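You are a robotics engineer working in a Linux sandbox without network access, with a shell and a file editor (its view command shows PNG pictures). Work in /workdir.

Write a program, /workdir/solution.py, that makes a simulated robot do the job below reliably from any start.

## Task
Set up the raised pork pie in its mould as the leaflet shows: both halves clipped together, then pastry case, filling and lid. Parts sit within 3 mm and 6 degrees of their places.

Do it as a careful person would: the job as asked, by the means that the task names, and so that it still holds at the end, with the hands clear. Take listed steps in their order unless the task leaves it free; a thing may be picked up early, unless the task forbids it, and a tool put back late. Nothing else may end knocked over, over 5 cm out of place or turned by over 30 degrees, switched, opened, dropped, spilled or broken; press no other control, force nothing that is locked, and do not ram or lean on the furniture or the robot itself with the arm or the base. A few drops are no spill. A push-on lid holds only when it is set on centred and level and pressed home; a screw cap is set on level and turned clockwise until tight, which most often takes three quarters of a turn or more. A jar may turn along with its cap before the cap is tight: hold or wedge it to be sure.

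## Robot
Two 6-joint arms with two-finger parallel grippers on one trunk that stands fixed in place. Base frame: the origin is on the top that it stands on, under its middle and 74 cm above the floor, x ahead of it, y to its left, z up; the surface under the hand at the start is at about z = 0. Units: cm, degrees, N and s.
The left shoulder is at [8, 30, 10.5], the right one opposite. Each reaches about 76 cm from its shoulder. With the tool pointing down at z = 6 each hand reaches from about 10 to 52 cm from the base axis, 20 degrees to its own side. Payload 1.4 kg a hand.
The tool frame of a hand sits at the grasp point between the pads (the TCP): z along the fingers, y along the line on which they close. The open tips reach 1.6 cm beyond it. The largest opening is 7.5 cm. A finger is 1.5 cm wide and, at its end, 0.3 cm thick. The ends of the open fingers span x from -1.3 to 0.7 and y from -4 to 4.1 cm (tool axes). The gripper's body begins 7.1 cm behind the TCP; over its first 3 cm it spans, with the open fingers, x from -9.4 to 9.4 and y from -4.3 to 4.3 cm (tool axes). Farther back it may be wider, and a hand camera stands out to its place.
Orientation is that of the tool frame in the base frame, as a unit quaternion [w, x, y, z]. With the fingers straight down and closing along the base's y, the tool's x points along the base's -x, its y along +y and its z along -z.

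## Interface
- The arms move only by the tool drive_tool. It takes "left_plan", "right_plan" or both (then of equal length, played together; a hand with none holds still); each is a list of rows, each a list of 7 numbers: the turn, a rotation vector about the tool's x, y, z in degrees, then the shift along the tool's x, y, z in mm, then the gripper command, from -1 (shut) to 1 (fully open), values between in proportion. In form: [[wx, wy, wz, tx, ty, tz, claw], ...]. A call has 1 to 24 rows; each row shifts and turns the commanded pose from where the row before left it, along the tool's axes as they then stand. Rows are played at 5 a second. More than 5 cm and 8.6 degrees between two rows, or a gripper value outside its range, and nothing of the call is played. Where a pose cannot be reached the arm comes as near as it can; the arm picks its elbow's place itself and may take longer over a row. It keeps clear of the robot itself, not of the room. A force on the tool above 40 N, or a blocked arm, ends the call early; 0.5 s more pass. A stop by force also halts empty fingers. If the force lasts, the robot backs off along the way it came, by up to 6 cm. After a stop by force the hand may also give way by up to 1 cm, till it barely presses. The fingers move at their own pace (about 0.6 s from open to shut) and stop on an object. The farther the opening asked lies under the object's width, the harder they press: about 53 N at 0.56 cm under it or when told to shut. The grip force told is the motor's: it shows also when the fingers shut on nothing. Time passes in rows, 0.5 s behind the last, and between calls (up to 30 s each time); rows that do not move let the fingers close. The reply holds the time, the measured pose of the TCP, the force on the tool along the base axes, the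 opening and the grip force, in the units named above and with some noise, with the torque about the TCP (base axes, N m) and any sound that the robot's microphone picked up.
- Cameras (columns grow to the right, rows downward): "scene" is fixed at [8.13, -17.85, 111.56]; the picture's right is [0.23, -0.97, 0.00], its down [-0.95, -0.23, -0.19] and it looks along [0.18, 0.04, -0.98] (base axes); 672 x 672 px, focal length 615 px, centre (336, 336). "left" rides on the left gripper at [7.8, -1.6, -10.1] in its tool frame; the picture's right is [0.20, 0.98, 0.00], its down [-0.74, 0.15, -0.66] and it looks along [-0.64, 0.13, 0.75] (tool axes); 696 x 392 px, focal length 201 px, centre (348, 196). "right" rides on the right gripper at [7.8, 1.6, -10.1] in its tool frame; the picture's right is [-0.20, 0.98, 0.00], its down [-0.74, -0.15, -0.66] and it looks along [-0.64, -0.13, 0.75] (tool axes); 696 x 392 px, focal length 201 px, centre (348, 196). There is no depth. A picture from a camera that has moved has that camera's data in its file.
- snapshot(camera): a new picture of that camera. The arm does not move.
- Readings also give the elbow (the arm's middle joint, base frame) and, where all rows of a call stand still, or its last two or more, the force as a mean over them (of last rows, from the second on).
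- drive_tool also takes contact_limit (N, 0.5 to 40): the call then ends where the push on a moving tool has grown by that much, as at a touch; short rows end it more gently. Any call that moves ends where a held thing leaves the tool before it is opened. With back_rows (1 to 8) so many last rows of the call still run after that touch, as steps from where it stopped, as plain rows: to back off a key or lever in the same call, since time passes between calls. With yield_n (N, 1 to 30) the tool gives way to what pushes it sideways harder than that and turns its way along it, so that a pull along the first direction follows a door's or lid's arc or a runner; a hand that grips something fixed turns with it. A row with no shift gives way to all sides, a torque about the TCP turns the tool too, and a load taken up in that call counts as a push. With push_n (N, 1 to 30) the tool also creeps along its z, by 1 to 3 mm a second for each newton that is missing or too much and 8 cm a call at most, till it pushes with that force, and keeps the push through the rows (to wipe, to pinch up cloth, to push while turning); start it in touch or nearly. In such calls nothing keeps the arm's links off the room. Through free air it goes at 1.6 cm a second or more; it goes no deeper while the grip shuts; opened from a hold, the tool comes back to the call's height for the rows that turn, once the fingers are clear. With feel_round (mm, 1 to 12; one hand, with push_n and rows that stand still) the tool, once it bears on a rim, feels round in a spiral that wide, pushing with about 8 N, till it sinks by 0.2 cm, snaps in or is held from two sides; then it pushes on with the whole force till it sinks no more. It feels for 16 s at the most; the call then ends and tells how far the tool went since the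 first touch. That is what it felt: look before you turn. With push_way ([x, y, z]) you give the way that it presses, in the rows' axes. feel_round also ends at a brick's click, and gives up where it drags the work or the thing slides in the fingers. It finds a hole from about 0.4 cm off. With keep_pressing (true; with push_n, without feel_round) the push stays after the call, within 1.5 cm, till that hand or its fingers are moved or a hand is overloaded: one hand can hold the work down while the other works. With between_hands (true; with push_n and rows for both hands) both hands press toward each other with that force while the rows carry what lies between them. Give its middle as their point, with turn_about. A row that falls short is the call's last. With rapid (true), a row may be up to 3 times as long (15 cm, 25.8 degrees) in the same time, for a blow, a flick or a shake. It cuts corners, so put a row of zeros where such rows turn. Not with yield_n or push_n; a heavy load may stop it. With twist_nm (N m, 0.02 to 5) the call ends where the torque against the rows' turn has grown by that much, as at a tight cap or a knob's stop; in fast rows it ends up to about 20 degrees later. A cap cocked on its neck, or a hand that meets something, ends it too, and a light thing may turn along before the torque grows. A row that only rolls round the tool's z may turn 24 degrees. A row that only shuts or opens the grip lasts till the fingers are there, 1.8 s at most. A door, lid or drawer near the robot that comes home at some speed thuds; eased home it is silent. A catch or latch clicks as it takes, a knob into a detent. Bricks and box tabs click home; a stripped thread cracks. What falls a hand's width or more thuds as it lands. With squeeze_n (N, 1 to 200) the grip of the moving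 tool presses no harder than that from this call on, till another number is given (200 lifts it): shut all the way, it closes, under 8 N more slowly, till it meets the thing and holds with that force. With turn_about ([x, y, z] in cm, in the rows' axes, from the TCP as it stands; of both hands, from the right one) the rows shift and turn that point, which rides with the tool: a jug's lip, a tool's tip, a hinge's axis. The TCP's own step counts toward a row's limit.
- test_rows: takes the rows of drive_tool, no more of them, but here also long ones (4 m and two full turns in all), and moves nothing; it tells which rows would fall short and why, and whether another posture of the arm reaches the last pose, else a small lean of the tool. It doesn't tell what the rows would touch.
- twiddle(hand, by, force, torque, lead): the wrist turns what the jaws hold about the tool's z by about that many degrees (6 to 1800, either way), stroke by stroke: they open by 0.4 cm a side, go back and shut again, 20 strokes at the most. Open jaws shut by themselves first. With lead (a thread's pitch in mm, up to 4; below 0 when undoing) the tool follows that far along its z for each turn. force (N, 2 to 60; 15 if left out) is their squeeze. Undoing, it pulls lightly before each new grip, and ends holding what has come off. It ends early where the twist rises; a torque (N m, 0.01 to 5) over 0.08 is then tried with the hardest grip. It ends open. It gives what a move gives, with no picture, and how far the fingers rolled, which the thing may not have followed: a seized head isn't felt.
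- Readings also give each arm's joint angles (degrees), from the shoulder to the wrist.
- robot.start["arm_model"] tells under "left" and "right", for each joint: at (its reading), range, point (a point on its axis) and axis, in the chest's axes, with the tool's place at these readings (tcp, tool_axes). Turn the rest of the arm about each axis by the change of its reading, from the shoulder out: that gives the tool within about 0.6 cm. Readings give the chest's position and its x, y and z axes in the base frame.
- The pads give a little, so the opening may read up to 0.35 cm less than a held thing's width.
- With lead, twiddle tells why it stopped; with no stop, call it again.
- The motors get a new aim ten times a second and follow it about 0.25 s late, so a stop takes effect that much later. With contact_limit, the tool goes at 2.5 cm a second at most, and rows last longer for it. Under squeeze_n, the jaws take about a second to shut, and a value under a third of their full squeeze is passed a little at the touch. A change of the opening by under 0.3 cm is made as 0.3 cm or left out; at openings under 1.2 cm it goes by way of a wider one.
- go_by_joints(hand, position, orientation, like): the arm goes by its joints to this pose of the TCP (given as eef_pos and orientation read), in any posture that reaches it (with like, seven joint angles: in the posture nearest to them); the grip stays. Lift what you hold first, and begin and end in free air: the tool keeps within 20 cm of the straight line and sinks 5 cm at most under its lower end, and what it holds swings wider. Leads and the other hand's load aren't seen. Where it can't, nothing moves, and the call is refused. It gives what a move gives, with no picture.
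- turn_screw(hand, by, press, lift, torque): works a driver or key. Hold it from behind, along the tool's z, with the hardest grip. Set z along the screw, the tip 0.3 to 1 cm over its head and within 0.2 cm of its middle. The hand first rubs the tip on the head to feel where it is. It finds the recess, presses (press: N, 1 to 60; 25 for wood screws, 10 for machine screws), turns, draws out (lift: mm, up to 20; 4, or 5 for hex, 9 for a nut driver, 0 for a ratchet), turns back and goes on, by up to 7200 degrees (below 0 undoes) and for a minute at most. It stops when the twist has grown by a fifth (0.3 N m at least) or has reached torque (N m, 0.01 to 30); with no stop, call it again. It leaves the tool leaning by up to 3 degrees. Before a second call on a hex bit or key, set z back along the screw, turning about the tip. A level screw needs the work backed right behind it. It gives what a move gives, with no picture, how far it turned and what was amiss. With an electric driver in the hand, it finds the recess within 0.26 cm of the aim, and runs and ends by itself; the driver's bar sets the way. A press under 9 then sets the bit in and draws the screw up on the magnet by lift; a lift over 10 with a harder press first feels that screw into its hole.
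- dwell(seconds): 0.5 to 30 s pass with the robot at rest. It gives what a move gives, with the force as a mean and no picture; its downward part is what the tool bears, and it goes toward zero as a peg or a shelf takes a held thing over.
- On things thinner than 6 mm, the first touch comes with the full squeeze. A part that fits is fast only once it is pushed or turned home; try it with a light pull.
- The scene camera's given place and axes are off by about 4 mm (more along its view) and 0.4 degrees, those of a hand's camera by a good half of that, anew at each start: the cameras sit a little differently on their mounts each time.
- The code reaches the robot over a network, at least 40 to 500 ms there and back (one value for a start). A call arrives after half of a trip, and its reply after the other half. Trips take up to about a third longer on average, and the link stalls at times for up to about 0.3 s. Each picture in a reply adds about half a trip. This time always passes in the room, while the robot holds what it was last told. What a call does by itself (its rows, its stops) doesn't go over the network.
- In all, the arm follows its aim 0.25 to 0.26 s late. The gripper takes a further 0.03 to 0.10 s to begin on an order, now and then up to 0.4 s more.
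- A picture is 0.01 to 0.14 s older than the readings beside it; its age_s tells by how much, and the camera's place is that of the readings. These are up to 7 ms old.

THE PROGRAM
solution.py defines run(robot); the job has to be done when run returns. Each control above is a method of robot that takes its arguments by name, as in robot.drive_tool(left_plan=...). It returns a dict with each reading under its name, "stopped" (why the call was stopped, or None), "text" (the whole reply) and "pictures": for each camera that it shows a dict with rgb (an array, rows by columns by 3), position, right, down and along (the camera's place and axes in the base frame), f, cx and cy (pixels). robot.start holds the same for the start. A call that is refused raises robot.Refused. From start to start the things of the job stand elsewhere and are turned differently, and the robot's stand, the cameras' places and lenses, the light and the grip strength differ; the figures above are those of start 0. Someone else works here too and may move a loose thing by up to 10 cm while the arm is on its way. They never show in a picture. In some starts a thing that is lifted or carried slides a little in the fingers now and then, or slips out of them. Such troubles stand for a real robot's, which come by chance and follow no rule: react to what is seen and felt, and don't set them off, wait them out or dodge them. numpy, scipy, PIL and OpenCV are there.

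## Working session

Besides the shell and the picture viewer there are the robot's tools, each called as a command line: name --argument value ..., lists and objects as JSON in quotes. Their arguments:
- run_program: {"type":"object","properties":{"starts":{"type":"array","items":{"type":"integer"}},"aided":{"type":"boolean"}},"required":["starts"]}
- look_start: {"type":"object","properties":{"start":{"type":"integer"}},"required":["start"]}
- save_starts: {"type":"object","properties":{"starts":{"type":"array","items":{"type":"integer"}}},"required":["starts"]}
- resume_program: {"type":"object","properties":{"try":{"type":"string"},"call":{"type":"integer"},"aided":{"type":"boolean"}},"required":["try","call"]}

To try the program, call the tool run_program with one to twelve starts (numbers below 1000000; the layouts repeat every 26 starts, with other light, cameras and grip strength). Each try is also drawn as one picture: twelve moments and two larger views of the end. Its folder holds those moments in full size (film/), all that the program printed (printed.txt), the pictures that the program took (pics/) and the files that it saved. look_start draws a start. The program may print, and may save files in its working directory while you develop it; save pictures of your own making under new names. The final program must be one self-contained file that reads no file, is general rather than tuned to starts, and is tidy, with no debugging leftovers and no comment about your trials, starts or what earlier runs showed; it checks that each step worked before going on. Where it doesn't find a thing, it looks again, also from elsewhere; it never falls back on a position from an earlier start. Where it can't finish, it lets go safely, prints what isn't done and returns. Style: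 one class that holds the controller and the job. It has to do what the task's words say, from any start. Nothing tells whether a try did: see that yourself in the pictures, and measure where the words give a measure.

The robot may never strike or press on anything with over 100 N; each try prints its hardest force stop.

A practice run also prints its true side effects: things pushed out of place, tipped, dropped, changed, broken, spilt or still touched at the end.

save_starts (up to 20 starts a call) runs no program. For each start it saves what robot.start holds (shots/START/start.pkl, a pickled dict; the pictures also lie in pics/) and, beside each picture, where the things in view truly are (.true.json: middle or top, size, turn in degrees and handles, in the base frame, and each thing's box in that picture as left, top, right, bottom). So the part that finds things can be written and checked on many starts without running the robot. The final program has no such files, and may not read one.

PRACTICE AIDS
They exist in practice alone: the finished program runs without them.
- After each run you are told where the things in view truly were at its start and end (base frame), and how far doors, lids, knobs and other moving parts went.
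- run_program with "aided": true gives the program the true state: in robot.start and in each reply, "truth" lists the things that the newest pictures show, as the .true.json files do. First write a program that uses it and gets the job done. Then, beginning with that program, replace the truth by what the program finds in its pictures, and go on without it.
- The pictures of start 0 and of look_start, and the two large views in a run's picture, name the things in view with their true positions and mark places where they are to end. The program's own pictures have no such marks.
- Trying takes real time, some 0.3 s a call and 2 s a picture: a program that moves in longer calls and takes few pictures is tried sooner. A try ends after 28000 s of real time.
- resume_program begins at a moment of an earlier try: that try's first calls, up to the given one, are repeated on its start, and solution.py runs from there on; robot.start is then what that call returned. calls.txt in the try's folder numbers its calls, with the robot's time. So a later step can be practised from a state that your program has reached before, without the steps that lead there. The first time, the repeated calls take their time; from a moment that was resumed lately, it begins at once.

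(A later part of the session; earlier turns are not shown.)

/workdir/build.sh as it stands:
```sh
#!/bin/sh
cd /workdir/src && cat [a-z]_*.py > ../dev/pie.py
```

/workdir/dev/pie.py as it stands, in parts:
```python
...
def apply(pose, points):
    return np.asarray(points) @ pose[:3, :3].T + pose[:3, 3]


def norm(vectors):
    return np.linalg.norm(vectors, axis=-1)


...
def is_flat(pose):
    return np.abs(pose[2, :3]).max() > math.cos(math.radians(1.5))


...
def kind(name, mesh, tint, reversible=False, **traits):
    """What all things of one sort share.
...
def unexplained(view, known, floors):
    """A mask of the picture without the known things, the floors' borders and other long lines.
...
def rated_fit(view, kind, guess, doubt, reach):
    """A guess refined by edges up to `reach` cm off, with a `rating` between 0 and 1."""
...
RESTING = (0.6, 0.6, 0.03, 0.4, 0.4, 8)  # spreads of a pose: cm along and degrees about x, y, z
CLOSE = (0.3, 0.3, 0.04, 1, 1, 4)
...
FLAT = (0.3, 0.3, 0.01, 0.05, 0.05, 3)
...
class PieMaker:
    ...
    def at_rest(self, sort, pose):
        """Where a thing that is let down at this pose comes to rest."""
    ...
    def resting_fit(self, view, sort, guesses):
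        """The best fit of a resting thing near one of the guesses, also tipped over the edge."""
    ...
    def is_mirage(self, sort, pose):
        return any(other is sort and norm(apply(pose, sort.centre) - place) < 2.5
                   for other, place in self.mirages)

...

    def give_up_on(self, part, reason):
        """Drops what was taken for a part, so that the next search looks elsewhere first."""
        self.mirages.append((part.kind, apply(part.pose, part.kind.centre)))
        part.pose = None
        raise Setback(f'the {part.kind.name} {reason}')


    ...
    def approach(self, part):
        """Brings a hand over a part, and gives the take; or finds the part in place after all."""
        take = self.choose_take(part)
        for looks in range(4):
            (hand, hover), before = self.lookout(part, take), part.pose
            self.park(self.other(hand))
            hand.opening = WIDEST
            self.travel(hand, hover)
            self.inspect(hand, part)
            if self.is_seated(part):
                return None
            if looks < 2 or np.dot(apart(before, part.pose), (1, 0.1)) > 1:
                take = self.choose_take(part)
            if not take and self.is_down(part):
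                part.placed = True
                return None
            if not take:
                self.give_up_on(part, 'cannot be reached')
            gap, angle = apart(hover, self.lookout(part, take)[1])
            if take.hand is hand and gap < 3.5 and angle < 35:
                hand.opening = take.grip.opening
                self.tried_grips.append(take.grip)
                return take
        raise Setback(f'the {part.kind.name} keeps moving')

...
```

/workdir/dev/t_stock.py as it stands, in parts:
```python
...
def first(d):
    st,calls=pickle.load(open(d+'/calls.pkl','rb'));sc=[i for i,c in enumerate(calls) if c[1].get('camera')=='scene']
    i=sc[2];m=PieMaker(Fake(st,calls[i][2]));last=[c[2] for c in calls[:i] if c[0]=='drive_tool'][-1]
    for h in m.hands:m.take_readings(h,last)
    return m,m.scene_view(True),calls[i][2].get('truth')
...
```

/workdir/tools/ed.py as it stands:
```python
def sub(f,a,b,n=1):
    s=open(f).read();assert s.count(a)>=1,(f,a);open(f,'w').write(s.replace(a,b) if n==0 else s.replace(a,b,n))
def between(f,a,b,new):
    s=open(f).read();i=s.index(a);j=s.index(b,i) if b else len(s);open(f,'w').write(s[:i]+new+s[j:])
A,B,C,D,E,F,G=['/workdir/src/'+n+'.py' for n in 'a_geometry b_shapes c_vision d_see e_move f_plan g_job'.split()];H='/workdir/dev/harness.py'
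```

```bash
cd /workdir; for d in runs/056_*; do echo $d; grep -h "PINCH\|SEATED filling" $d/dev.log | sed -E 's/hal\([^)]*\) hal\([^)]*\) cli\([^)]*\) cli\([^)]*\)//' | cut -c1-200;  grep "SEATED" $d/dev.log | tail -1 | sed 's/.*TRUE//' ; done
```

```text
runs/056_start208
253  SEATED filling True s0.49 0.16 0.3 [0.00 -0.16 1.30|-0.0 0.0 -179.7] TRUE  cas(0.1 0 0.0 0/0) fil(0 -0.2 0.1 0/0)
 hal(-0.1 -0.15 0.0 0/0) hal(0 -0.05 0.0 0/0) cli(-0.05 -0.1 0.0 0/0) cli(0.05 0 0.0 1/0) cas(0.1 -0.1 0.0 0/0) fil(0.1 -0.2 0.1 0/0) lid(0.1 0 0.1 0/0)
runs/056_start211
431  SEATED filling True s0.36 0.08 0.1 [0.03 -0.08 1.30|0.0 0.0 179.9] TRUE  cas(-0.1 0 0.0 0/0) fil(0 -0.1 0.1 0/0)
 hal(0.1 -0.05 0.0 0/0) hal(0.1 0.05 0.0 0/0) cli(0.15 0 0.0 0/0) cli(0.05 -0.1 0.0 -1/0) cas(0 0 0.0 0/0) fil(0 -0.1 0.1 0/0) lid(0.1 0 0.1 -1/0)
runs/056_start212
297  PINCH [-5.  5.] [0.03 0.30 1.30|0.0 -0.0 0.2] [0.03 0.11 0.70|0.0 0.0 -0.1] TRUE  cas(0 0.1 0.0 -1/0) fil(0 0.3 0.1 0/0)
306  SEATED filling True s0.52 0.11 0.3 [0.03 -0.10 1.30|0.0 0.0 -0.3] TRUE  cas(0 -0.1 0.0 0/0) fil(-0.1 -0.1 0.1 -1/0)
 hal(-0.1 -0.05 0.0 0/0) hal(0 -0.15 0.0 0/0) cli(-0.05 -0.1 0.0 0/0) cli(-0.05 -0.1 0.0 0/0) cas(-0.1 0 0.0 0/0) fil(-0.1 0 0.1 0/0) lid(-0.1 0.1 0.1 -1/0)
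runs/056_start213
265  SEATED filling True s0.54 0.11 0.4 [-0.06 0.09 1.30|-0.0 0.0 -179.6] TRUE  cas(-0.1 0 0.0 0/0) fil(0 0 0.1 0/0)
 hal(0 -0.05 0.0 0/0) hal(0 -0.15 0.0 0/0) cli(0.15 0 0.0 0/0) cli(-0.05 -0.2 0.0 -1/0) cas(-0.1 0 0.0 0/0) fil(-0.1 0 0.1 0/0) lid(-0.1 0.1 0.1 -1/0)
runs/056_start219
264  SEATED filling True s0.40 0.08 0.4 [-0.04 -0.06 1.30|0.0 0.0 -0.4] TRUE  cas(0 0 0.0 -1/0) fil(0 -0.1 0.1 0/0)
 hal(0 -0.05 0.0 0/0) hal(0 -0.05 0.0 0/0) cli(0.05 0 0.0 0/0) cli(-0.05 -0.1 0.0 0/0) cas(0 0 0.0 -1/0) fil(0 0 0.1 0/0) lid(0.1 0.2 0.1 0/0)
runs/056_start221
263  SEATED filling True s0.49 0.18 1.0 [0.12 -0.14 1.30|0.0 0.0 -1.0] TRUE  cas(-0.1 -0.1 0.0 0/0) fil(0.1 -0.1 0.1 -1/0)
 hal(-0.1 -0.15 0.0 0/0) hal(0 -0.05 0.0 1/0) cli(-0.15 -0.1 0.0 0/0) cli(0.05 -0.1 0.0 0/0) cas(-0.1 -0.1 0.0 0/0) fil(0.1 -0.1 0.1 -1/0) lid(0 0 0.1 -1/0)
runs/056_start222
230  SEATED filling True s0.42 0.10 0.2 [-0.01 -0.10 1.30|0.0 -0.0 -0.2] TRUE  cas(0 0 0.0 0/0) fil(0 -0.1 0.1 0/0)
 hal(0 -0.05 0.0 0/0) hal(0 -0.05 0.0 0/0) cli(-0.05 0 0.0 0/0) cli(-0.05 -0.1 0.0 0/0) cas(0 0 0.0 0/0) fil(0 -0.1 0.1 0/0) lid(0 0.1 0.1 0/0)
runs/056_start226
306  SEATED filling True s0.56 0.13 0.5 [0.01 -0.13 1.30|0.0 0.0 -179.5] TRUE  cas(0.1 0 0.0 0/0) fil(0.1 -0.1 0.1 1/0)
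 hal(0 0.15 0.0 -1/0) hal(0.1 0.05 0.0 0/0) cli(0.05 0.1 0.0 0/0) cli(0.05 0 0.0 0/0) cas(0 0 0.0 0/0) fil(0 -0.1 0.1 1/0) lid(0.1 0 0.1 1/0)
runs/056_start228
229  PINCH [ 11. -11.] [0.05 -0.23 1.30|0.2 0.1 -179.6] [-0.01 -0.10 0.70|0.1 -0.1 0.6] TRUE  cas(0 -0.1 0.0 0/0) fil(0.1 -0.3 0.1 1/0)
240  SEATED filling True s0.40 0.06 1.2 [-0.02 0.05 1.30|0.0 -0.0 -178.8] TRUE  cas(0 0 0.0 1/0) fil(0 0 0.1 2/0)
 hal(0 -0.05 0.0 0/0) hal(0 -0.05 0.0 0/0) cli(0.05 -0.1 0.0 0/0) cli(0.05 -0.1 0.0 0/0) cas(0 0 0.0 0/0) fil(0 0 0.1 2/0) lid(0.1 0.1 0.1 0/0)
runs/056_start230
249  SEATED filling True s0.30 0.05 0.4 [-0.01 0.05 1.30|0.0 -0.0 -179.6] TRUE  cas(0 -0.1 0.0 2/0) fil(0 0 0.1 0/0)
 hal(0 -0.05 0.0 0/0) hal(0 -0.15 0.0 0/0) cli(-0.05 -0.2 0.0 0/0) cli(-0.05 -0.1 0.0 0/0) cas(0 0 0.0 2/0) fil(0 0.1 0.1 0/0) lid(0.1 0.1 0.1 1/0)
runs/056_start232
320  SEATED filling True s0.38 0.01 0.4 [0.00 0.00 1.30|0.0 -0.4 179.6] TRUE  cas(-0.1 -0.2 0.0 0/0) fil(0 0 0.1 0/0)
 hal(0 -0.05 0.0 1/0) hal(0 -0.15 0.0 0/0) cli(-0.05 -0.1 0.0 0/0) cli(0.15 0 0.0 0/0) cas(-0.1 -0.1 0.0 1/0) fil(0 0 0.1 0/0) lid(-0.1 0 0.1 -1/0)
runs/056_start233
262  PINCH [-33. -16.] [0.33 0.10 1.30|0.0 0.0 -0.3] [0.19 0.03 0.70|0.0 0.0 -2.4] TRUE  cas(0.2 -0.1 0.0 -3/0) fil(0.3 0.1 0.1 -3/0)
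271  SEATED filling True s0.38 0.08 0.4 [0.06 -0.05 1.30|0.0 -0.0 -0.4] TRUE  cas(-0.1 -0.1 0.0 -2/0) fil(0 -0.1 0.1 -3/0)
 hal(0 -0.05 0.0 -1/0) hal(0 0.05 0.0 -1/0) cli(0.05 0.1 0.0 -1/0) cli(0.05 -0.1 0.0 -1/0) cas(0 -0.1 0.0 -1/0) fil(0 -0.1 0.1 -3/0) lid(0.1 0 0.1 0/0)
```

```bash
cd /workdir; grep "SETBACK\|take \|inspect\|stock\|HUNT\|SEATED\|DOUBT" runs/056_start211/dev.log | cut -c1-170 | head -90
```

```text
  7  stock half off [ 11. -39.  -2.] 98 (89, 0) case off [ 1.  1. -0.] 1 (0, 0) filling off [ 1.  1. -0.] 2 (27, 25)
  7  take half NONE
 10  inspect half 0.45 [8.64 18.08 0.96|61.0 82.0 69.2] e(14.0 -30.1 -1.7 102 94/0)
 10  take half NONE
 10  SETBACK the mould half cannot be reached
 14  stock half off [ 11. -37.  -2.] 99 (89, 0) case off [ 1.  1. -0.] 1 (0, 0) filling off [ 1.  1. -0.] 2 (27, 25)
 14  take half NONE
 17  SETBACK the mould half is not where it was
 21  stock half off [ 11. -40.  -1.] 124 (76, 0) case off [ 1.  1. -0.] 1 (0, 0) filling off [ 1.  1. -0.] 2 (27, 25)
 21  take half NONE
 24  SETBACK the mould half is not where it was
 28  stock half MISSING case off [ 1.  1. -0.] 1 (0, 0) filling off [ 1.  1. -0.] 2 (27, 25)
 28  take half right 12.1 [0.48 3.20 4.60|31.3 -0.0 177.3]  [ 37.  33.  75.  59. -16. -50.]
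 32  inspect half 0.45 [-18.83 3.02 1.50|0.0 0.0 -1.4] e(-0.0 -0.0 -0.0 1 0/0)
 32  take half right 12.1 [0.48 3.20 4.60|31.3 -0.0 177.3]  [ 37.  33.  76.  59. -16. -50.]
 54  inspect half 0.55 [0.12 0.03 1.81|0.0 -0.0 -0.1] e(0.1 -0.1 0.0 -0 0/0)
 54  SEATED half True s0.45 0.06 0.2 [0.05 0.04 0.30|0.1 0.1 -0.1] TRUE hal(0 -0.05 0.0 0/0)
 58  stock half off [15.  9. -2.] 132 (76, 0) case off [ 1.  1. -0.] 1 (0, 0) filling off [ 1.  1. -0.] 2 (27, 25)
 58  take half NONE
 62  inspect half 0.32 [-2.55 20.72 0.00|0.0 0.0 166.6] e(17.5 2.9 -1.8 167 0/0)
 62  take half NONE
 62  SETBACK the mould half cannot be reached
 67  stock half off [15.  9. -2.] 132 (74, 0) case off [ 1.  1. -0.] 1 (0, 0) filling off [ 1.  1. -0.] 2 (27, 25)
 67  take half NONE
 71  inspect half 0.31 [-2.45 20.67 0.00|0.0 0.0 166.4] e(17.5 2.8 -1.8 166 0/0)
 71  take half NONE
 71  SETBACK the mould half cannot be reached
 76  stock half off [15.  9. -2.] 132 (74, 0) case off [ 1.  1. -0.] 1 (0, 0) filling off [ 1.  1. -0.] 2 (27, 25)
 76  take half NONE
 80  SETBACK the mould half is not where it was
 85  stock half off [ 14. -24.  -1.] -113 (80, 0) case off [ 1.  1. -0.] 1 (0, 0) filling off [ 1.  1. -0.] 2 (27, 25)
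 85  take half NONE
 88  inspect half 0.28 [29.43 20.06 1.58|71.1 -77.6 -73.7] e(18.7 -26.7 -1.4 -97 95/0)
 88  take half NONE
 88  SETBACK the mould half cannot be reached
 92  stock half off [14.  5. -2.] 164 (62, 0) case off [ 1.  1. -0.] 1 (0, 0) filling off [ 1.  1. -0.] 2 (27, 25)
 92  take half NONE
 95  SETBACK the mould half is not where it was
100  stock half off [12.  4. -2.] -101 (90, 0) case off [ 1.  1. -0.] 1 (0, 0) filling off [ 1.  1. -0.] 2 (27, 25)
100  take half right 2.8 [-0.58 3.98 2.60|-87.8 -23.5 23.5] aside [17. 26. 89. 45. 10. 26.]
104  inspect half 0.33 [-1.67 20.18 0.00|-0.0 -0.0 -178.3] e(16.9 1.6 -1.8 -178 0/0)
104  take half NONE
104  SETBACK the mould half cannot be reached
108  stock half off [15.  2. -2.] 136 (75, 0) case off [ 1.  1. -0.] 1 (0, 0) filling off [ 1.  1. -0.] 2 (27, 25)
108  take half NONE
112  SETBACK the mould half is not where it was
116  stock half off [13.  8. -2.] -106 (90, 0) case off [ 1.  1. -0.] 1 (0, 0) filling off [ 1.  1. -0.] 2 (27, 25)
116  take half right 26.6 [-0.22 3.86 2.60|-84.9 -35.2 35.2] aside [26. 25. 96. 31. 24. 36.]
120  SETBACK the mould half is not where it was
124  stock half MISSING case off [ 1.  1. -0.] 1 (0, 0) filling off [ 1.  1. -0.] 2 (27, 25)
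124  HUNT half
127  stock half off [12.  9. -1.] 152 (45, 0)
127  take half NONE
130  inspect half 0.36 [-2.57 20.44 0.00|0.0 0.0 165.5] e(17.2 3.0 -1.8 166 0/0)
130  take half NONE
130  SETBACK the mould half cannot be reached
134  stock half off [12.  3. -2.] -102 (90, 0) case off [ 1.  1. -0.] 1 (0, 0) filling off [ 1.  1. -0.] 2 (27, 25)
134  take half right 2.8 [-0.58 3.98 2.60|-87.8 -23.5 23.5] aside [17. 26. 89. 45. 10. 27.]
137  SETBACK the mould half is not where it was
141  stock half off [ 13. -16.  -1.] 131 (72, 0) case off [ 1.  1. -0.] 1 (0, 0) filling off [ 1.  1. -0.] 2 (27, 25)
141  take half NONE
144  SETBACK the mould half is not where it was
148  stock half MISSING case off [ 1.  1. -0.] 1 (0, 0) filling off [ 1.  1. -0.] 2 (27, 25)
148  HUNT half
151  stock half off [12.  8. -1.] 152 (45, 0)
151  take half NONE
154  inspect half 0.38 [-2.60 20.56 0.00|0.0 0.0 164.4] e(17.4 3.0 -1.8 164 0/0)
154  take half NONE
154  SETBACK the mould half cannot be reached
158  stock half MISSING case off [ 1.  1. -0.] 1 (0, 0) filling off [ 1.  1. -0.] 2 (27, 25)
158  HUNT half
161  stock half MISSING
164  stock half MISSING
167  stock half MISSING
168  take half right 14.5 [-0.94 3.20 4.50|0.0 0.0 0.0]  [53. 25. 89. 66. -0. 97.]
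170  inspect half 0.48 [-21.02 -9.98 1.50|-0.0 -0.0 45.7] e(0.1 -0.1 0.0 -1 0/0)
170  take half right 14.4 [-0.94 3.20 4.50|0.0 0.0 0.0]  [53. 25. 89. 66.  0. 96.]
200  inspect half 0.59 [0.07 -0.18 1.81|-0.0 0.0 179.6] e(-0.0 -0.1 -0.0 0 0/0)
200  SEATED half True s0.49 0.07 0.7 [0.04 -0.07 0.30|0.1 -0.2 179.4] TRUE hal(-0.1 -0.05 0.0 -1/0) hal(0 0.15 0.0 -2/0)
204  stock case off [ 1.  1. -0.] 1 (0, 0) filling off [ 1.  1. -0.] 2 (27, 25)
204  take clip right 9.4 [-0.78 0.00 5.30|0.0 0.0 0.0]  [-21. -13. 129.  64.  -0.  69.]
207  inspect clip 0.39 [13.04 -9.51 1.50|0.0 0.0 -3.7] e(-0.0 -0.0 0.0 -4 0/0)
207  take clip right 9.5 [0.61 -0.00 5.38|15.7 -0.0 179.3]  [ -9. -16. 130.  67. -10. -96.]
210  inspect clip 0.45 [13.45 -9.38 1.50|-0.0 0.0 -1.0] e(0.1 -0.5 -0.0 -1 0/0)
210  take clip right 9.6 [-0.78 0.00 5.30|0.0 0.0 0.0]  [-23. -13. 129.  64.   0.  68.]
213  inspect clip 0.43 [13.01 -9.46 1.50|0.0 -0.0 -1.6] e(0.0 -0.0 -0.0 -2 0/0)
250  inspect clip 0.55 [6.05 -0.15 1.81|-0.1 -0.1 -0.8] e(0.0 0.0 -0.0 0 0/0)
250  SEATED clip False s0.45 0.25 0.7 [5.97 -0.17 0.30|-0.0 0.0 -0.7] TRUE hal(-0.1 -0.05 0.0 -1/0) hal(0 0.15 0.0 -2/0) cli(-0.15 -0.2 0.0 -1/0)
253  stock case off [ 1.  1. -0.] 1 (0, 0) filling off [ 1.  1. -0.] 2 (27, 25)
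253  take clip right 1.3 [0.61 -0.00 5.38|15.7 -0.0 179.3] TRUE-UP [  8.   4. 112.  63. -10. -82.]
```

View /workdir/runs/056_start211/film.png

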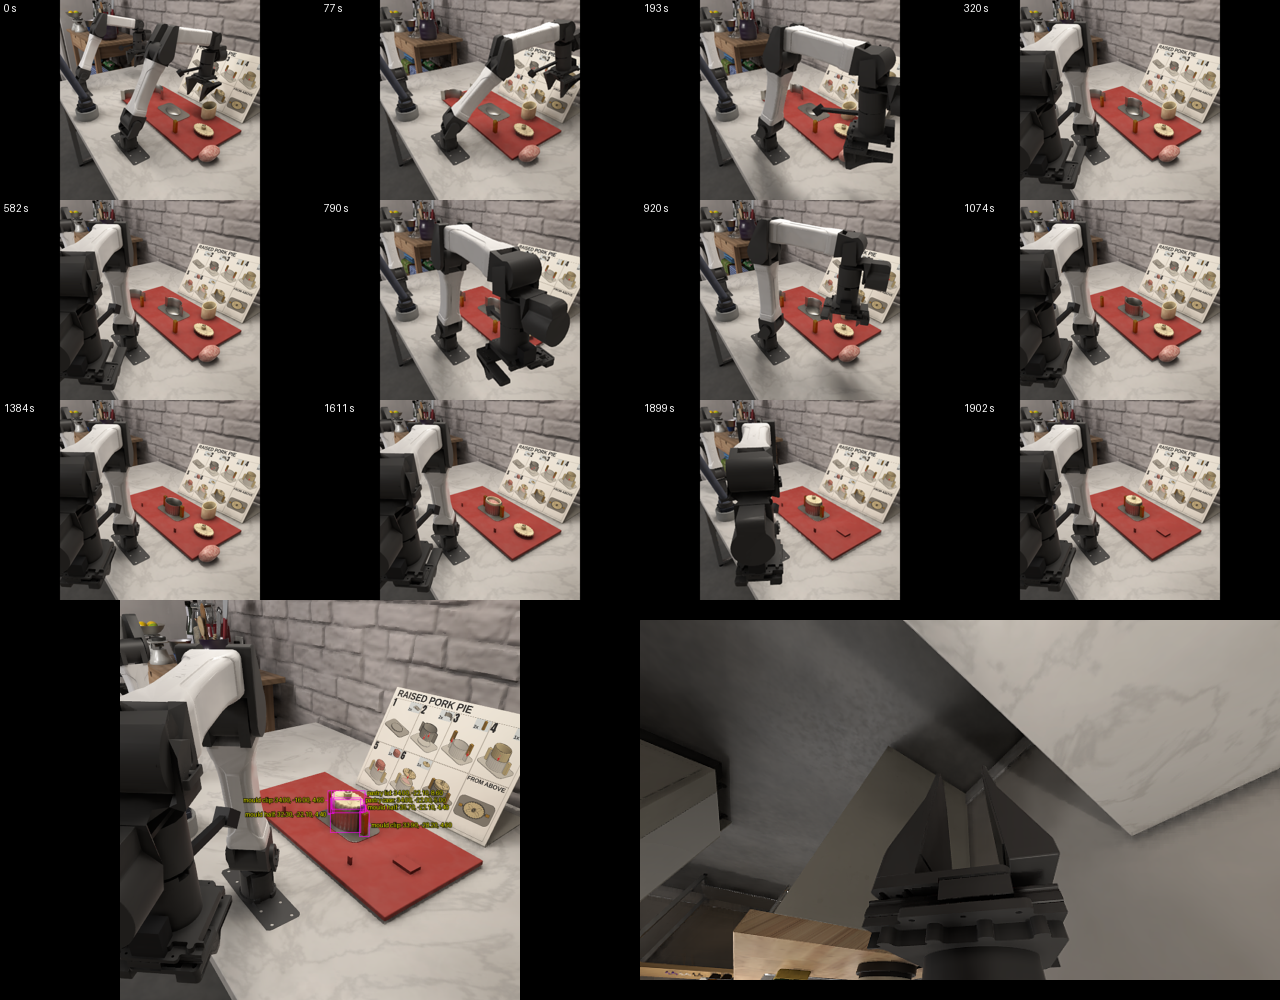

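```bash
cd /workdir; ls runs/056_start211/ov | head -20; ls runs/056_start211/pics | head; head -12 runs/056_start211/dev.log | cut -c1-200; sed -n '192,323p' src/d_see.py
```

```text
007.jpg
010.jpg
014.jpg
017.jpg
021.jpg
024.jpg
028.jpg
032.jpg
034.jpg
036.jpg
037.jpg
040.jpg
042.jpg
044.jpg
046.jpg
050.jpg
054.jpg
058.jpg
062.jpg
067.jpg
000_left.json
000_left.png
000_right.json
000_right.png
000_scene.json
000_scene.png
001_scene.json
001_scene.png
008_scene.json
008_scene.png
  3   glide r 3 [-11. -51.  16.] miss [ 0.06 -0.13 -0.09]
  5   glide l 3 [ 1. 57. 16.] miss [-0.04  0.06 -0.06]
  7  stock half off [ 11. -39.  -2.] 98 (89, 0) case off [ 1.  1. -0.] 1 (0, 0) filling off [ 1.  1. -0.] 2 (27, 25)
  7  take half NONE
  9   glide r 3 [ 50. -42.  12.] miss [-0.06 -0.05  0.43]
 10  look r fix 1.10 brd 0.78
 10  inspect half 0.45 [8.64 18.08 0.96|61.0 82.0 69.2] e(14.0 -30.1 -1.7 102 94/0)
 10  take half NONE
 10  SETBACK the mould half cannot be reached
 11   glide r 1 [ 50. -42.  17.] miss [ 0.1  -0.04 -0.26]
 13   glide r 3 [-11. -51.  16.] miss [-0.1  -0.21 -0.1 ]
 14  stock half off [ 11. -37.  -2.] 99 (89, 0) case off [ 1.  1. -0.] 1 (0, 0) filling off [ 1.  1. -0.] 2 (27, 25)
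    def scene_view(self, anew=False):
        view = self.snapshot('scene')
        view.blockers = view.covers = self.robot_covers()
        if anew:
            board = self.find_board(view)
            if board is None:
                raise Setback('the board is not in sight')
            self.board = board
        view.camera = body(BOARD, view.pose, (0.7, 0.7, 0.7, 0.5, 0.5, 0.5), view.pose)
        self.register(view, 0.4)
        return view

    def at_rest(self, sort, pose):
        """Where a thing that is let down at this pose comes to rest."""
        if sort is BASE:
            return levelled(pose, BOARD_TOP)
        for turn in range(5):
            if is_flat(pose):
                pose = laid_flat(pose, apply(pose, sort.centre))
            points = apply(pose, sort.points)
            ground = self.ground(points)
            lifts = ground - points[:, 2]
            pose = shift(z=lifts.max()) @ pose
            if turn == 4 or (is_flat(pose) and np.ptp(ground) == 0):
                break
            centre = apply(pose, sort.centre)
            planes = ConvexHull(np.c_[points[:, :2] - centre[:2], lifts][lifts > lifts.max() - 2],
                                qhull_options='QJ').equations
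            planes = planes[planes[:, 2] > 0.8]
            normal = planes[np.argmin(-planes[:, 3] / planes[:, 2]), :3] if len(planes) else UP
            if normal[2] > 0.9999:
                break
            pose = swung(pose, centre, UP, normal)
        return pose @ sort.flips[-1] if pose[2, 2] < -0.5 else pose

    def resting_fit(self, view, sort, guesses):
        """The best fit of a resting thing near one of the guesses, also tipped over the edge."""
        poses = []
        for guess in guesses:
            centre = apply(guess, sort.centre)
            flat = laid_flat(guess, centre)
            place = apply(inv(self.board), centre)[:2]
            outward = self.board[:3, :2] @ (np.sign(place) * (np.abs(place) > (26.5, 12.5)))
            for start in (flat, guess, frame(outward) @ flat, frame(-outward) @ flat):
                pose = self.at_rest(sort, start)
                if all(np.dot(apart(pose, other), (2, 0.25)) > 1 for other in poses):
                    poses.append(pose)
        fits = sorted((rated_fit(view, sort, pose, RESTING, 0.7) for pose in poses),
                      key=lambda found: -found.rating)
        poses = [self.at_rest(sort, found.pose) for found in fits[:3]]
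        return max((rated_fit(view, sort, pose, FLAT if is_flat(pose) else CLOSE, 0.35)
                    for pose in poses), key=lambda found: found.rating)

    def search(self, view, part, centre, radius):
        """Looks for a part all round a point; gives its best fit, or None."""
        spots = apply(self.board, [(3.625 * x, 3.75 * y, 0) for x in range(-14, 15)
                                   for y in range(-8, 5)])
        spots = spots[(spots[:, 0] > 8) & (np.abs(spots - centre)[:, :2] < radius + 2).all(1)]
        spots[:, 2] = self.ground(spots)
        self.focus(view, [part])
        spots = spots[in_sight(view, spots + (0, 0, 3), view.covers)]
        if not len(spots):
            return None
        floors = [(BOARD_ROUGH, self.board)]
        if part is not self.base and self.base.pose is not None:
            floors += [(PLATE_MESH, self.base.pose), (BOSS_MESH, self.base.pose)]
        known = [(mesh, pose) for mesh, pose in view.blockers if mesh is not PLATE_MESH]
        view.mask, best = unexplained(view, known, floors), None
        for spacing in (3.6, 1.2):
            guesses = likely_poses(view, part.kind, spots, spacing, self.at_rest,
                                   8 if radius > 8 else 4)
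            if radius > 20:
                guesses = [pose for pose in guesses if not self.is_mirage(part.kind, pose)]
            if not guesses:
                break
            found = self.resting_fit(view, part.kind, guesses)
            best = found if not best or found.rating > best.rating else best
            if best.rating > 0.55:
                break
            spots = np.vstack([apply(pose, part.kind.centre) + square_grid(1.2, 1.2)
                               for pose in guesses[:3 if radius > 8 else 1]])
            spots[:, 2] = self.ground(spots)
        return best

    def is_mirage(self, sort, pose):
        return any(other is sort and norm(apply(pose, sort.centre) - place) < 2.5
                   for other, place in self.mirages)

    def first_guess(self, part):
        """Where the board has a place for a part, else None."""
        if part.kind is CLIP:
            return self.board @ PEGS[part is self.parts[3]]
        if part.kind is LID:
            return self.board @ LID_REST
        return self.board @ shift(z=BOARD_TOP) if part.kind is BASE else None

    def take_stock(self, view):
        """Checks everything in a picture, and searches for what is missing."""
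        loose = [part for part in [self.base] + self.to_do()[::-1]
                 if not self.is_down(part) and not any(part is hand.part for hand in self.hands)]
        missing = []
        for part in loose:
            guess = part.pose if part.pose is not None else self.first_guess(part)
            self.focus(view, [part])
            found = guess is not None and rated_fit(view, part.kind, guess, RESTING, 0.4)
            if found and found.rating >= SURE:
                if part.pose is None or apart(part.pose, found.pose)[0] > 0.8:
                    self.relocate(part, found.pose)
            elif part.pose is None or found.shown > 0.7:
                missing.append(part)
                if part is not self.base:
                    part.pose = None
        for part in missing:
            found = self.search(view, part, self.board[:3, 3], 44)
            if found and found.rating >= LIKELY:
                self.relocate(part, found.pose)
        for part in self.unlocked(HALF, CLIP, CASE, LID):
            if part.doubts < 2:
                self.check_stay(view, part)

    def check_stay(self, view, part):
        """Has a placed part looked at again if it shows better somewhere else."""
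        self.focus(view, [part])
        here = rated_fit(view, part.kind, part.pose, FLAT, 0.2)
        if here.support > 0.55 or here.shown < 0.18:
            return
        stray = self.search(view, part, part.pose[:3, 3], 14)
        if (stray and stray.rating > max(0.4, 1.2 * here.support)
                and norm(apply(stray.pose - part.pose, part.kind.centre)) > 1):
            print(f'The {part.kind.name} seems to have left its place.')
            part.placed, part.doubts = False, part.doubts + 1
```

```bash
cd /workdir; ls runs/056_start211/pics | sed -n 10,16p; python3 - <<'EOF'
import cv2,glob,numpy as np
a=cv2.imread('/workdir/runs/056_start211/ov/007.jpg');b=cv2.imread('/workdir/runs/056_start211/ov/058.jpg')
print(a.shape)
f=sorted(glob.glob('/workdir/runs/056_start211/pics/*scene.png'));print(f[:6])
c=cv2.imread(f[2])
o=np.hstack([cv2.resize(a,(672,672)),c]);cv2.imwrite('/tmp/v.png',o)
EOF
```

```text
008_scene.png
009_scene.json
009_scene.png
014_right.json
014_right.png
021_scene.json
021_scene.png
(1344, 1344, 3)
['/workdir/runs/056_start211/pics/000_scene.png', '/workdir/runs/056_start211/pics/001_scene.png', '/workdir/runs/056_start211/pics/008_scene.png', '/workdir/runs/056_start211/pics/009_scene.png', '/workdir/runs/056_start211/pics/021_scene.png', '/workdir/runs/056_start211/pics/031_scene.png']
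```

View /tmp/v.png

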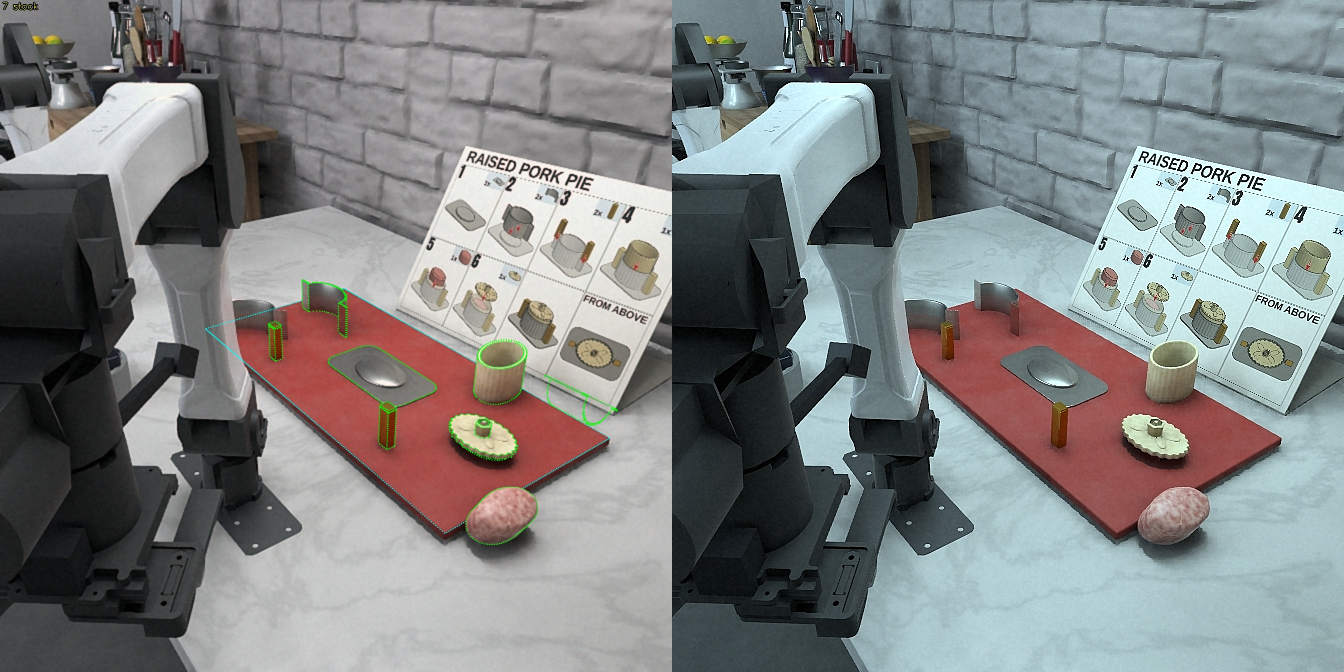

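```bash
cd /workdir; grep -n "^SURE\|^LIKELY\|LIKELY\b" src/*.py; cat dev/t_find.py; grep -n -i "leaflet" src/*.py | cut -c1-160; sed -n '/def choose_berth/,/def park/p;/def beside_foot/,/^    def /p' src/*.py; sed -n '/^def rated_fit/,/^def /p' src/c_vision.py
```

```text
src/d_see.py:27:SURE, LIKELY = 0.3, 0.37  # ratings from which a thing counts as seen: where expected, and anywhere
src/d_see.py:306:            if found and found.rating >= LIKELY:
"""t_find.py RUN kind call.. : search for a kind in recorded scene pictures"""
import sys,pickle,glob,time
from dbg import *
class Fake:
    def __init__(s,st):s.start=st
    def snapshot(s,camera):return s.r
d=glob.glob(f'/workdir/runs/{sys.argv[1]}*')[0];st,calls=pickle.load(open(d+'/calls.pkl','rb'));ims=[]
states=pickle.load(open(d+'/states.pkl','rb'))
for c in map(int,sys.argv[3:]):
    f=Fake(st);f.r=calls[c-1][2];m=PieMaker(f);last=[x[2] for x in calls[:c] if x[0]=='drive_tool'][-1]
    for h in m.hands:m.take_readings(h,last)
    v=m.scene_view(True);s=[s for s in states if s['call']<c]
    if s:
        todo=list(s[-1]['parts']);A=m.board@inv(s[-1]['board'])
        for p in [m.base]+m.parts:
            e=next((e for e in todo if e[0]==p.kind.name.split()[1]),None)
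            if e:p.pose,p.placed=A@e[1],e[2];todo=[x for x in todo if x is not e]
    p=min((p for p in m.parts if sys.argv[2] in p.kind.name),key=lambda p:p.pose is not None);p.pose=None
    r=m.search(v,p,m.board[:3,3],44)
    print(c,r and 'rating %.2f sup %.2f shown %.2f tint %.2f'%(r.rating,r.support,r.shown,r.tinted),r and apply(r.pose,p.kind.centre),r and round(tilt(r.pose)))
    ims.append(draw(v,[(a,b,(255,0,255)) for a,b in v.covers]+([(p.kind.mesh,r.pose)] if r else []),2,(230,150,620,450),str(c)))
sheet(ims,3,'/tmp/m.png')
src/e_move.py:177:        """The least gap between the hand and the obstacles, the top and the leaflet behind."""
src/e_move.py:182:        to_leaflet = (17.2 + 0.36 * height - behind)[np.abs(along) < 28].min(initial=3)
src/e_move.py:184:        return min(box_gap(low, high, apply(inv(tool), obstacles)), to_leaflet,
src/f_plan.py:29:        """The leaflet's place for a thing that is near it."""
src/g_job.py:163:        """The tool's pose with the held part so far from the leaflet's place for it."""
    def beside_foot(hand, bearing):
        """A pose high over the top, swung outward from straight ahead by the bearing."""
        turn = (0, 0, bearing * np.sign(hand.arm.foot[1]))
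        return frame(hand.arm.foot, turn) @ shift(x=27, z=6) @ POINTING_DOWN

    def choose_berth(self, hand, view):
    def choose_berth(self, hand, view):
        """Finds where a parked arm hides least of the top from the scene camera."""
        spots = apply(self.board, [(x, y, 2) for x in range(-36, 37, 3) for y in range(-21, 22, 3)])

        def merit(bearing):
            covers = self.arm_covers(hand, joints_for(hand.arm, self.beside_foot(hand, bearing)))
            return in_sight(view, spots, covers).sum() - 0.01 * bearing

        hand.berth = self.beside_foot(hand, max(BERTHS, key=merit))

    def park(self, hand):
def rated_fit(view, kind, guess, doubt, reach):
    """A guess refined by edges up to `reach` cm off, with a `rating` between 0 and 1."""
    scale = view.focal / norm(guess[:3, 3] - view.pose[:3, 3])
    found = body(kind.mesh, guess, doubt)
    fit(view, [found], np.maximum(1, reach * scale * np.array([1, 0.7, 0.5, 0.3, 0.15, 0])))
    inner = apply(found.pose, kind.mesh.middle + 0.92 * (kind.points[::7] - kind.mesh.middle))
    found.tinted = min(1, tint_share(view, kind.tint, inner) / kind.tinted)
    found.rating = found.support * min(1, found.shown / 0.6) * found.tinted
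    return found


def colours_on(view, pose, points):
```

```bash
cd /workdir; python3 - <<'EOF'
import glob,re,collections
import numpy as np
for f in sorted(glob.glob('runs/04[0-9]_*/dev.log')+glob.glob('runs/05[26]_*/dev.log')):
    c=collections.Counter()
    for l in open(f):
        if 'stock' in l:
            for n,v in re.findall(r'(\w+) off \[([^\]]*)\]',l):
                v=np.array(v.split(),float)
                if np.linalg.norm(v)>4:c[n]+=1
            for n in re.findall(r'(\w+) MISSING',l):c[n+'?']+=1
        if 'HUNT' in l:c['HUNT']+=1
    if c:print(f,dict(c))
EOF
cd dev; export OMP_NUM_THREADS=1; python3 t_find.py 056_start211 half 7 14 58 85 92 100; grep -n "^BERTHS" ../src/*.py
```

```text
runs/040_start106/dev.log {'filling?': 17, 'HUNT': 2}
runs/042_start106/dev.log {'filling?': 9, 'HUNT': 1}
runs/047_start106/dev.log {'filling?': 7, 'HUNT': 1}
runs/047_start118/dev.log {'half?': 5}
runs/047_start138/dev.log {'filling?': 1}
runs/048_start149/dev.log {'lid?': 39, 'HUNT': 4}
runs/048_start152/dev.log {'case?': 3, 'half': 6, 'half?': 12, 'HUNT': 4}
runs/052_start188/dev.log {'half?': 11, 'HUNT': 6, 'half': 8}
runs/056_start211/dev.log {'half': 15, 'half?': 7, 'HUNT': 3}
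7 rating 0.48 sup 0.48 shown 0.77 tint 1.00 [ 49.26 -40.58   2.84] 75
14 rating 0.61 sup 0.61 shown 0.76 tint 1.00 [ 49.99 -41.17   2.32] 89
58 rating 0.60 sup 0.60 shown 0.74 tint 1.00 [ 49.21 -43.2    2.82] 76
85 rating 0.60 sup 0.60 shown 0.79 tint 1.00 [ 49.93 -40.72   2.33] 89
92 rating 0.61 sup 0.61 shown 0.74 tint 1.00 [ 49.17 -43.18   2.82] 76
100 rating 0.37 sup 0.37 shown 0.75 tint 1.00 [ 48.42 -43.27   3.14] 86
../src/d_see.py:17:BERTHS = (100, 115, 130)  # bearings at which an arm may be parked
```

```bash
cd /workdir; PYTHONPATH=tools python3 - <<'EOF'
from ed import *
sub(D,'''    def resting_fit(self, view, sort, guesses):
        """The best fit of a resting thing near one of the guesses, also tipped over the edge."""
        poses = []
''','''    def resting_fit(self, view, sort, guesses, wary=False):
        """The best fit of a resting thing near one of the guesses, also tipped over the edge.

        A wary fit gives nothing for what has been taken for that thing in vain before.
        """
        def rated(pose, doubt, reach):
            found = rated_fit(view, sort, pose, doubt, reach)
            found.rating *= not (wary and self.is_mirage(sort, found.pose))
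            return found

        poses = []
''')
sub(D,'''        fits = sorted((rated_fit(view, sort, pose, RESTING, 0.7) for pose in poses),
                      key=lambda found: -found.rating)
        poses = [self.at_rest(sort, found.pose) for found in fits[:3]]
        return max((rated_fit(view, sort, pose, FLAT if is_flat(pose) else CLOSE, 0.35)
                    for pose in poses), key=lambda found: found.rating)
''','''        fits = sorted((rated(pose, RESTING, 0.7) for pose in poses), key=lambda one: -one.rating)
        poses = [self.at_rest(sort, found.pose) for found in fits[:3]]
        return max((rated(pose, FLAT if is_flat(pose) else CLOSE, 0.35) for pose in poses),
                   key=lambda one: one.rating)
''')
sub(D,'''        view.mask, best = unexplained(view, known, floors), None
''','''        view.mask, best, wary = unexplained(view, known, floors), None, radius > 20
''')
sub(D,'''            if radius > 20:
                guesses = [pose''','''            if wary:
                guesses = [pose''')
sub(D,'''self.resting_fit(view, part.kind, guesses)''','''self.resting_fit(view, part.kind, guesses, wary)''')
sub(D,'''- place) < 2.5''','''- place) < 3''')
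sub(D,'''    def give_up_on(self, part, reason):
        """Drops what was taken for a part, so that the next search looks elsewhere first."""
        self.mirages.append((part.kind, apply(part.pose, part.kind.centre)))
''','''    def give_up_on(self, part, reason, *guesses):
        """Drops what was taken for a part, so that the next search looks elsewhere first."""
        for pose in (part.pose, *guesses):
            self.mirages.append((part.kind, apply(pose, part.kind.centre)))
''')
sub(G,'''self.give_up_on(part, 'cannot be reached')''','''self.give_up_on(part, 'cannot be reached', before)''')
EOF
./build.sh; grep "SETBACK\|take \|inspect\|stock\|HUNT\|SEATED\|DOUBT" runs/056_start232/dev.log | cut -c1-250
```

```text
  7  stock
  7  take half right 12.5 [0.68 3.20 4.58|15.7 -0.0 179.3]  [ 24.  32.  77.  67.  -9. -66.]
 11  inspect half 0.45 [-19.04 5.97 1.50|-0.0 0.0 0.1] e(-0.1 0.0 0.0 0 0/0)
 11  take half right 12.5 [0.68 3.20 4.58|15.7 -0.0 179.3]  [ 25.  32.  77.  67.  -9. -65.]
 46  inspect half 0.52 [-0.02 0.02 1.80|0.0 -0.0 -179.7] e(0.0 0.1 -0.0 0 0/0)
 46  SEATED half True s0.42 0.09 0.4 [-0.09 -0.02 0.30|0.0 0.4 -179.7] TRUE hal(0 -0.05 0.0 0/0)
 49  stock
 49  take half left 1.0 [-0.44 3.98 2.60|-89.8 -7.9 7.9] aside [-57.  25.  90.  58.  17.  67.]
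 53  inspect half 0.68 [-26.91 -7.09 0.84|84.8 -33.3 -21.6] e(-0.1 -0.1 -0.0 -0 90/90)
 53  take half left 0.9 [-0.44 3.98 2.60|-89.8 -7.9 7.9] aside [-58.  24.  92.  57.  16.  66.]
 76  stock
 76  take half right 13.9 [-0.68 3.20 4.58|0.0 -10.0 0.0]  [39. 18. 97. 63. 10. 79.]
 79  inspect half 0.38 [-20.97 -3.89 1.38|-10.9 -14.6 53.7] e(0.2 -1.1 -0.7 5 18/0)
 79  take half right 16.5 [-2.04 2.89 4.60|2.5 -19.9 14.1]  [50. 28. 89. 72. 28. 70.]
 81  SETBACK the mould half is not where it was
 85  stock
 85  take half right 13.9 [-0.68 3.20 4.58|0.0 -10.0 0.0]  [39. 18. 97. 63. 10. 79.]
 88  inspect half 0.40 [-22.62 -3.94 1.50|-0.0 0.0 51.2] e(0.1 -0.2 0.0 1 0/0)
 88  take half right 13.8 [-0.68 3.20 4.58|0.0 -10.0 0.0]  [39. 18. 97. 63. 10. 77.]
121  inspect half 0.52 [0.15 0.07 1.80|-0.2 0.0 0.6] e(0.1 0.0 -0.0 0 0/0)
121  SEATED half True s0.42 0.03 0.4 [-0.01 0.03 0.30|0.0 -0.0 0.4] TRUE hal(0 -0.05 0.0 0/0) hal(0 -0.15 0.0 0/0)
124  stock
124  take clip right 8.6 [-0.61 0.00 5.38|0.0 -10.0 0.0]  [-40.  -5. 121.  57.   7.  48.]
127  inspect clip 0.38 [12.97 -9.48 1.50|-0.0 0.0 -2.0] e(0.0 0.0 0.0 -2 0/0)
127  take clip right 8.6 [-0.61 0.00 5.38|0.0 -10.0 0.0]  [-40.  -5. 121.  58.   8.  51.]
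162  inspect clip 0.17 [6.29 -0.11 1.80|-0.2 0.0 -1.5] e(-0.0 0.1 0.0 -1 0/0)
162  SEATED clip True s0.37 0.14 1.4 [6.13 -0.14 0.30|-0.0 0.0 -1.4] TRUE hal(0.1 -0.05 0.0 -1/0) hal(0.1 -0.15 0.0 -1/0) cli(0.05 -0.1 0.0 0/0)
165  stock
165  take clip right 9.4 [0.78 -0.00 5.30|0.0 0.0 180.0]  [ 36.  -6. 123.  63.   0. -56.]
169  inspect clip 0.44 [-13.18 -9.38 1.50|0.0 -0.0 -4.0] e(0.1 0.2 -0.0 -4 0/0)
169  take clip right 9.5 [0.78 -0.00 5.30|0.0 0.0 180.0]  [ 36.  -5. 123.  63.   0. -50.]
200  inspect clip 0.54 [-5.77 -0.10 1.80|-0.0 -0.4 -179.9] e(-0.0 -0.4 -0.0 1 0/0)
200  SEATED clip False s0.44 0.33 0.1 [-5.84 -0.12 0.30|0.0 0.0 -179.9] TRUE hal(0 -0.05 0.0 1/0) hal(0 -0.15 0.0 0/0) cli(-0.05 -0.1 0.0 -1/0) cli(0.15 0 0.0 0/0)
203  stock
203  take clip right 1.3 [-0.61 0.00 5.38|0.0 -10.0 0.0] TRUE-UP [  8.   5. 111.  64. -10. -82.]
207  inspect clip 0.56 [-6.14 0.00 1.80|0.0 0.4 179.3] e(0.1 -0.1 0.0 0 0/0)
207  SEATED clip True s0.46 0.03 0.8 [-6.13 0.01 0.30|0.0 -0.0 179.2] TRUE hal(0 -0.05 0.0 1/0) hal(0 -0.15 0.0 0/0) cli(-0.05 -0.1 0.0 -1/0) cli(0.15 0 0.0 0/0)
211  stock
211  take case right 11.4 [-0.52 0.00 5.78|0.0 -10.0 0.0]  [-11.  32.  75.  73. -10. -87.]
215  inspect case 0.54 [6.33 11.10 1.50|-0.0 0.0 165.4] e(-0.1 0.1 -0.0 0 0/0)
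215  take case right 11.2 [-0.52 0.00 5.78|0.0 -10.0 0.0]  [-11.  31.  76.  73. -10. -87.]
253  inspect case 0.53 [-0.07 -0.11 2.19|0.0 0.0 0.4] e(0.0 -0.0 -0.0 0 0/0)
253  DOUBT moved clip s0.58 [6.50 -0.02 0.30|-0.0 0.0 -1.0]
253  SEATED case True s0.63 0.17 0.4 [-0.07 -0.14 0.70|0.2 0.0 0.3] TRUE hal(0 -0.05 0.0 1/0) hal(0 -0.15 0.0 0/0) cli(-0.05 -0.1 0.0 0/0) cli(0.15 0 0.0 0/0) cas(-0.1 -0.2 0.0 0/0)
256  stock
256  take clip right 1.2 [-0.61 0.00 5.38|0.0 -10.0 0.0] TRUE-UP [-19.   7. 108.  62.  10.  71.]
259  inspect clip 0.24 [6.27 -0.07 1.79|-0.2 -0.0 -0.5] e(-0.1 0.1 -0.0 -1 0/0)
259  SEATED clip True s0.38 0.11 0.6 [6.23 -0.08 0.30|0.0 0.0 -0.6] TRUE hal(0 -0.05 0.0 1/0) hal(0 -0.15 0.0 0/0) cli(-0.05 -0.1 0.0 0/0) cli(0.15 0 0.0 0/0) cas(-0.1 -0.2 0.0 0/0)
262  stock
262  take filling right 1.1 [-0.54 0.00 4.18|0.0 -10.0 0.0] aside [-54.  14. 103.  60. -10. -76.]
265  inspect filling 0.58 [24.42 -9.96 1.50|0.0 -0.0 115.3] e(0.0 -0.0 -0.0 -1 0/0)
265  take filling right 1.1 [-0.54 0.00 4.18|0.0 -10.0 0.0] aside [-53.  14. 103.  61. -10. -79.]
285  stock
285  take filling right 14.8 [-0.66 0.00 4.10|0.0 0.0 0.0]  [-56.  13. 106.  61.  -0.  64.]
288  inspect filling 0.47 [20.59 -8.75 1.50|-0.0 0.0 -30.4] e(-0.1 -0.2 -0.1 -1 0/0)
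288  take filling right 14.5 [-0.66 0.00 4.10|0.0 0.0 0.0]  [-55.  13. 106.  61.   0.  65.]
320  inspect filling 0.68 [-0.06 0.04 2.80|0.0 -0.0 179.8] e(-0.0 -0.0 0.1 -0 0/0)
320  SEATED filling True s0.38 0.01 0.4 [0.00 0.00 1.30|0.0 -0.4 179.6] TRUE hal(0 -0.05 0.0 1/0) hal(0 -0.15 0.0 0/0) cli(-0.05 -0.1 0.0 0/0) cli(0.15 0 0.0 0/0) cas(-0.1 -0.2 0.0 0/0) fil(0 0 0.1 0/0)
324  stock
324  take lid right 12.3 [-0.25 -0.43 3.18|5.2 -9.1 59.8]  [-38.  20.  96.  54.  -1.  -8.]
327  inspect lid 0.52 [20.02 -0.61 2.30|0.0 -0.0 -0.3] e(-0.1 -0.0 0.0 -0 0/0)
327  take lid right 12.3 [-0.25 -0.43 3.18|5.2 -9.1 59.8]  [-38.  20.  96.  54.  -1.  -8.]
408  SETBACK the pastry lid does not go in
420  DOUBT stay clip
420  stock
420  take clip right 1.3 [-0.61 0.00 5.38|0.0 -10.0 0.0] TRUE-UP [  9.   5. 111.  63. -10. -78.]
424  inspect clip 0.52 [-6.12 0.02 1.82|-0.0 -0.0 176.5] e(0.1 -0.1 0.0 -4 0/0)
424  SEATED clip True s0.42 0.03 3.8 [-6.12 0.03 0.30|-0.0 -0.3 176.2] TRUE hal(0 -0.05 0.0 1/0) hal(0 -0.15 0.0 0/0) cli(-0.05 -0.1 0.0 0/0) cli(0.15 0 0.0 0/0) cas(-0.1 -0.1 0.0 1/0) fil(0 0 0.1 0/0)
428  stock
428  take lid right 10.9 [-0.25 -0.43 3.18|5.2 -9.1 59.8]  [-27.  28.  86.  56.   3.  15.]
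431  inspect lid 0.55 [15.35 6.56 1.50|0.0 -0.0 -13.4] e(-0.0 0.1 0.0 -0 0/0)
431  take lid right 10.8 [-0.25 -0.43 3.18|5.2 -9.1 59.8]  [-27.  28.  86.  56.   3.  16.]
454  inspect lid 0.51 [-0.15 0.06 7.12|-0.2 0.0 -1.5] e(-0.0 0.1 -0.1 -1 0/0)
454  SEATED lid False s0.41 0.20 1.5 [-0.19 -0.03 5.60|0.0 0.0 -1.5] TRUE hal(0 -0.05 0.0 1/0) hal(0 -0.15 0.0 0/0) cli(-0.05 -0.1 0.0 0/0) cli(0.15 0 0.0 0/0) cas(-0.1 -0.1 0.0 1/0) fil(0 0 0.1 0/0) lid(-0.1 0 0.1 -1/0)
457  stock
457  take lid right 1.3 [0.25 -0.43 3.18|10.5 -6.0 119.6] TRUE-UP [ -4.   3. 105.  63.  -5. -32.]
460  inspect lid 0.55 [-0.18 0.04 7.12|0.0 0.0 -1.2] e(-0.0 0.0 -0.1 -0 0/0)
460  SEATED lid True s0.45 0.14 1.3 [-0.14 -0.02 5.60|0.2 -0.0 -1.3] TRUE hal(0 -0.05 0.0 1/0) hal(0 -0.15 0.0 0/0) cli(-0.05 -0.1 0.0 0/0) cli(0.15 0 0.0 0/0) cas(-0.1 -0.1 0.0 1/0) fil(0 0 0.1 0/0) lid(-0.1 0 0.1 -1/0)
463  stock
```

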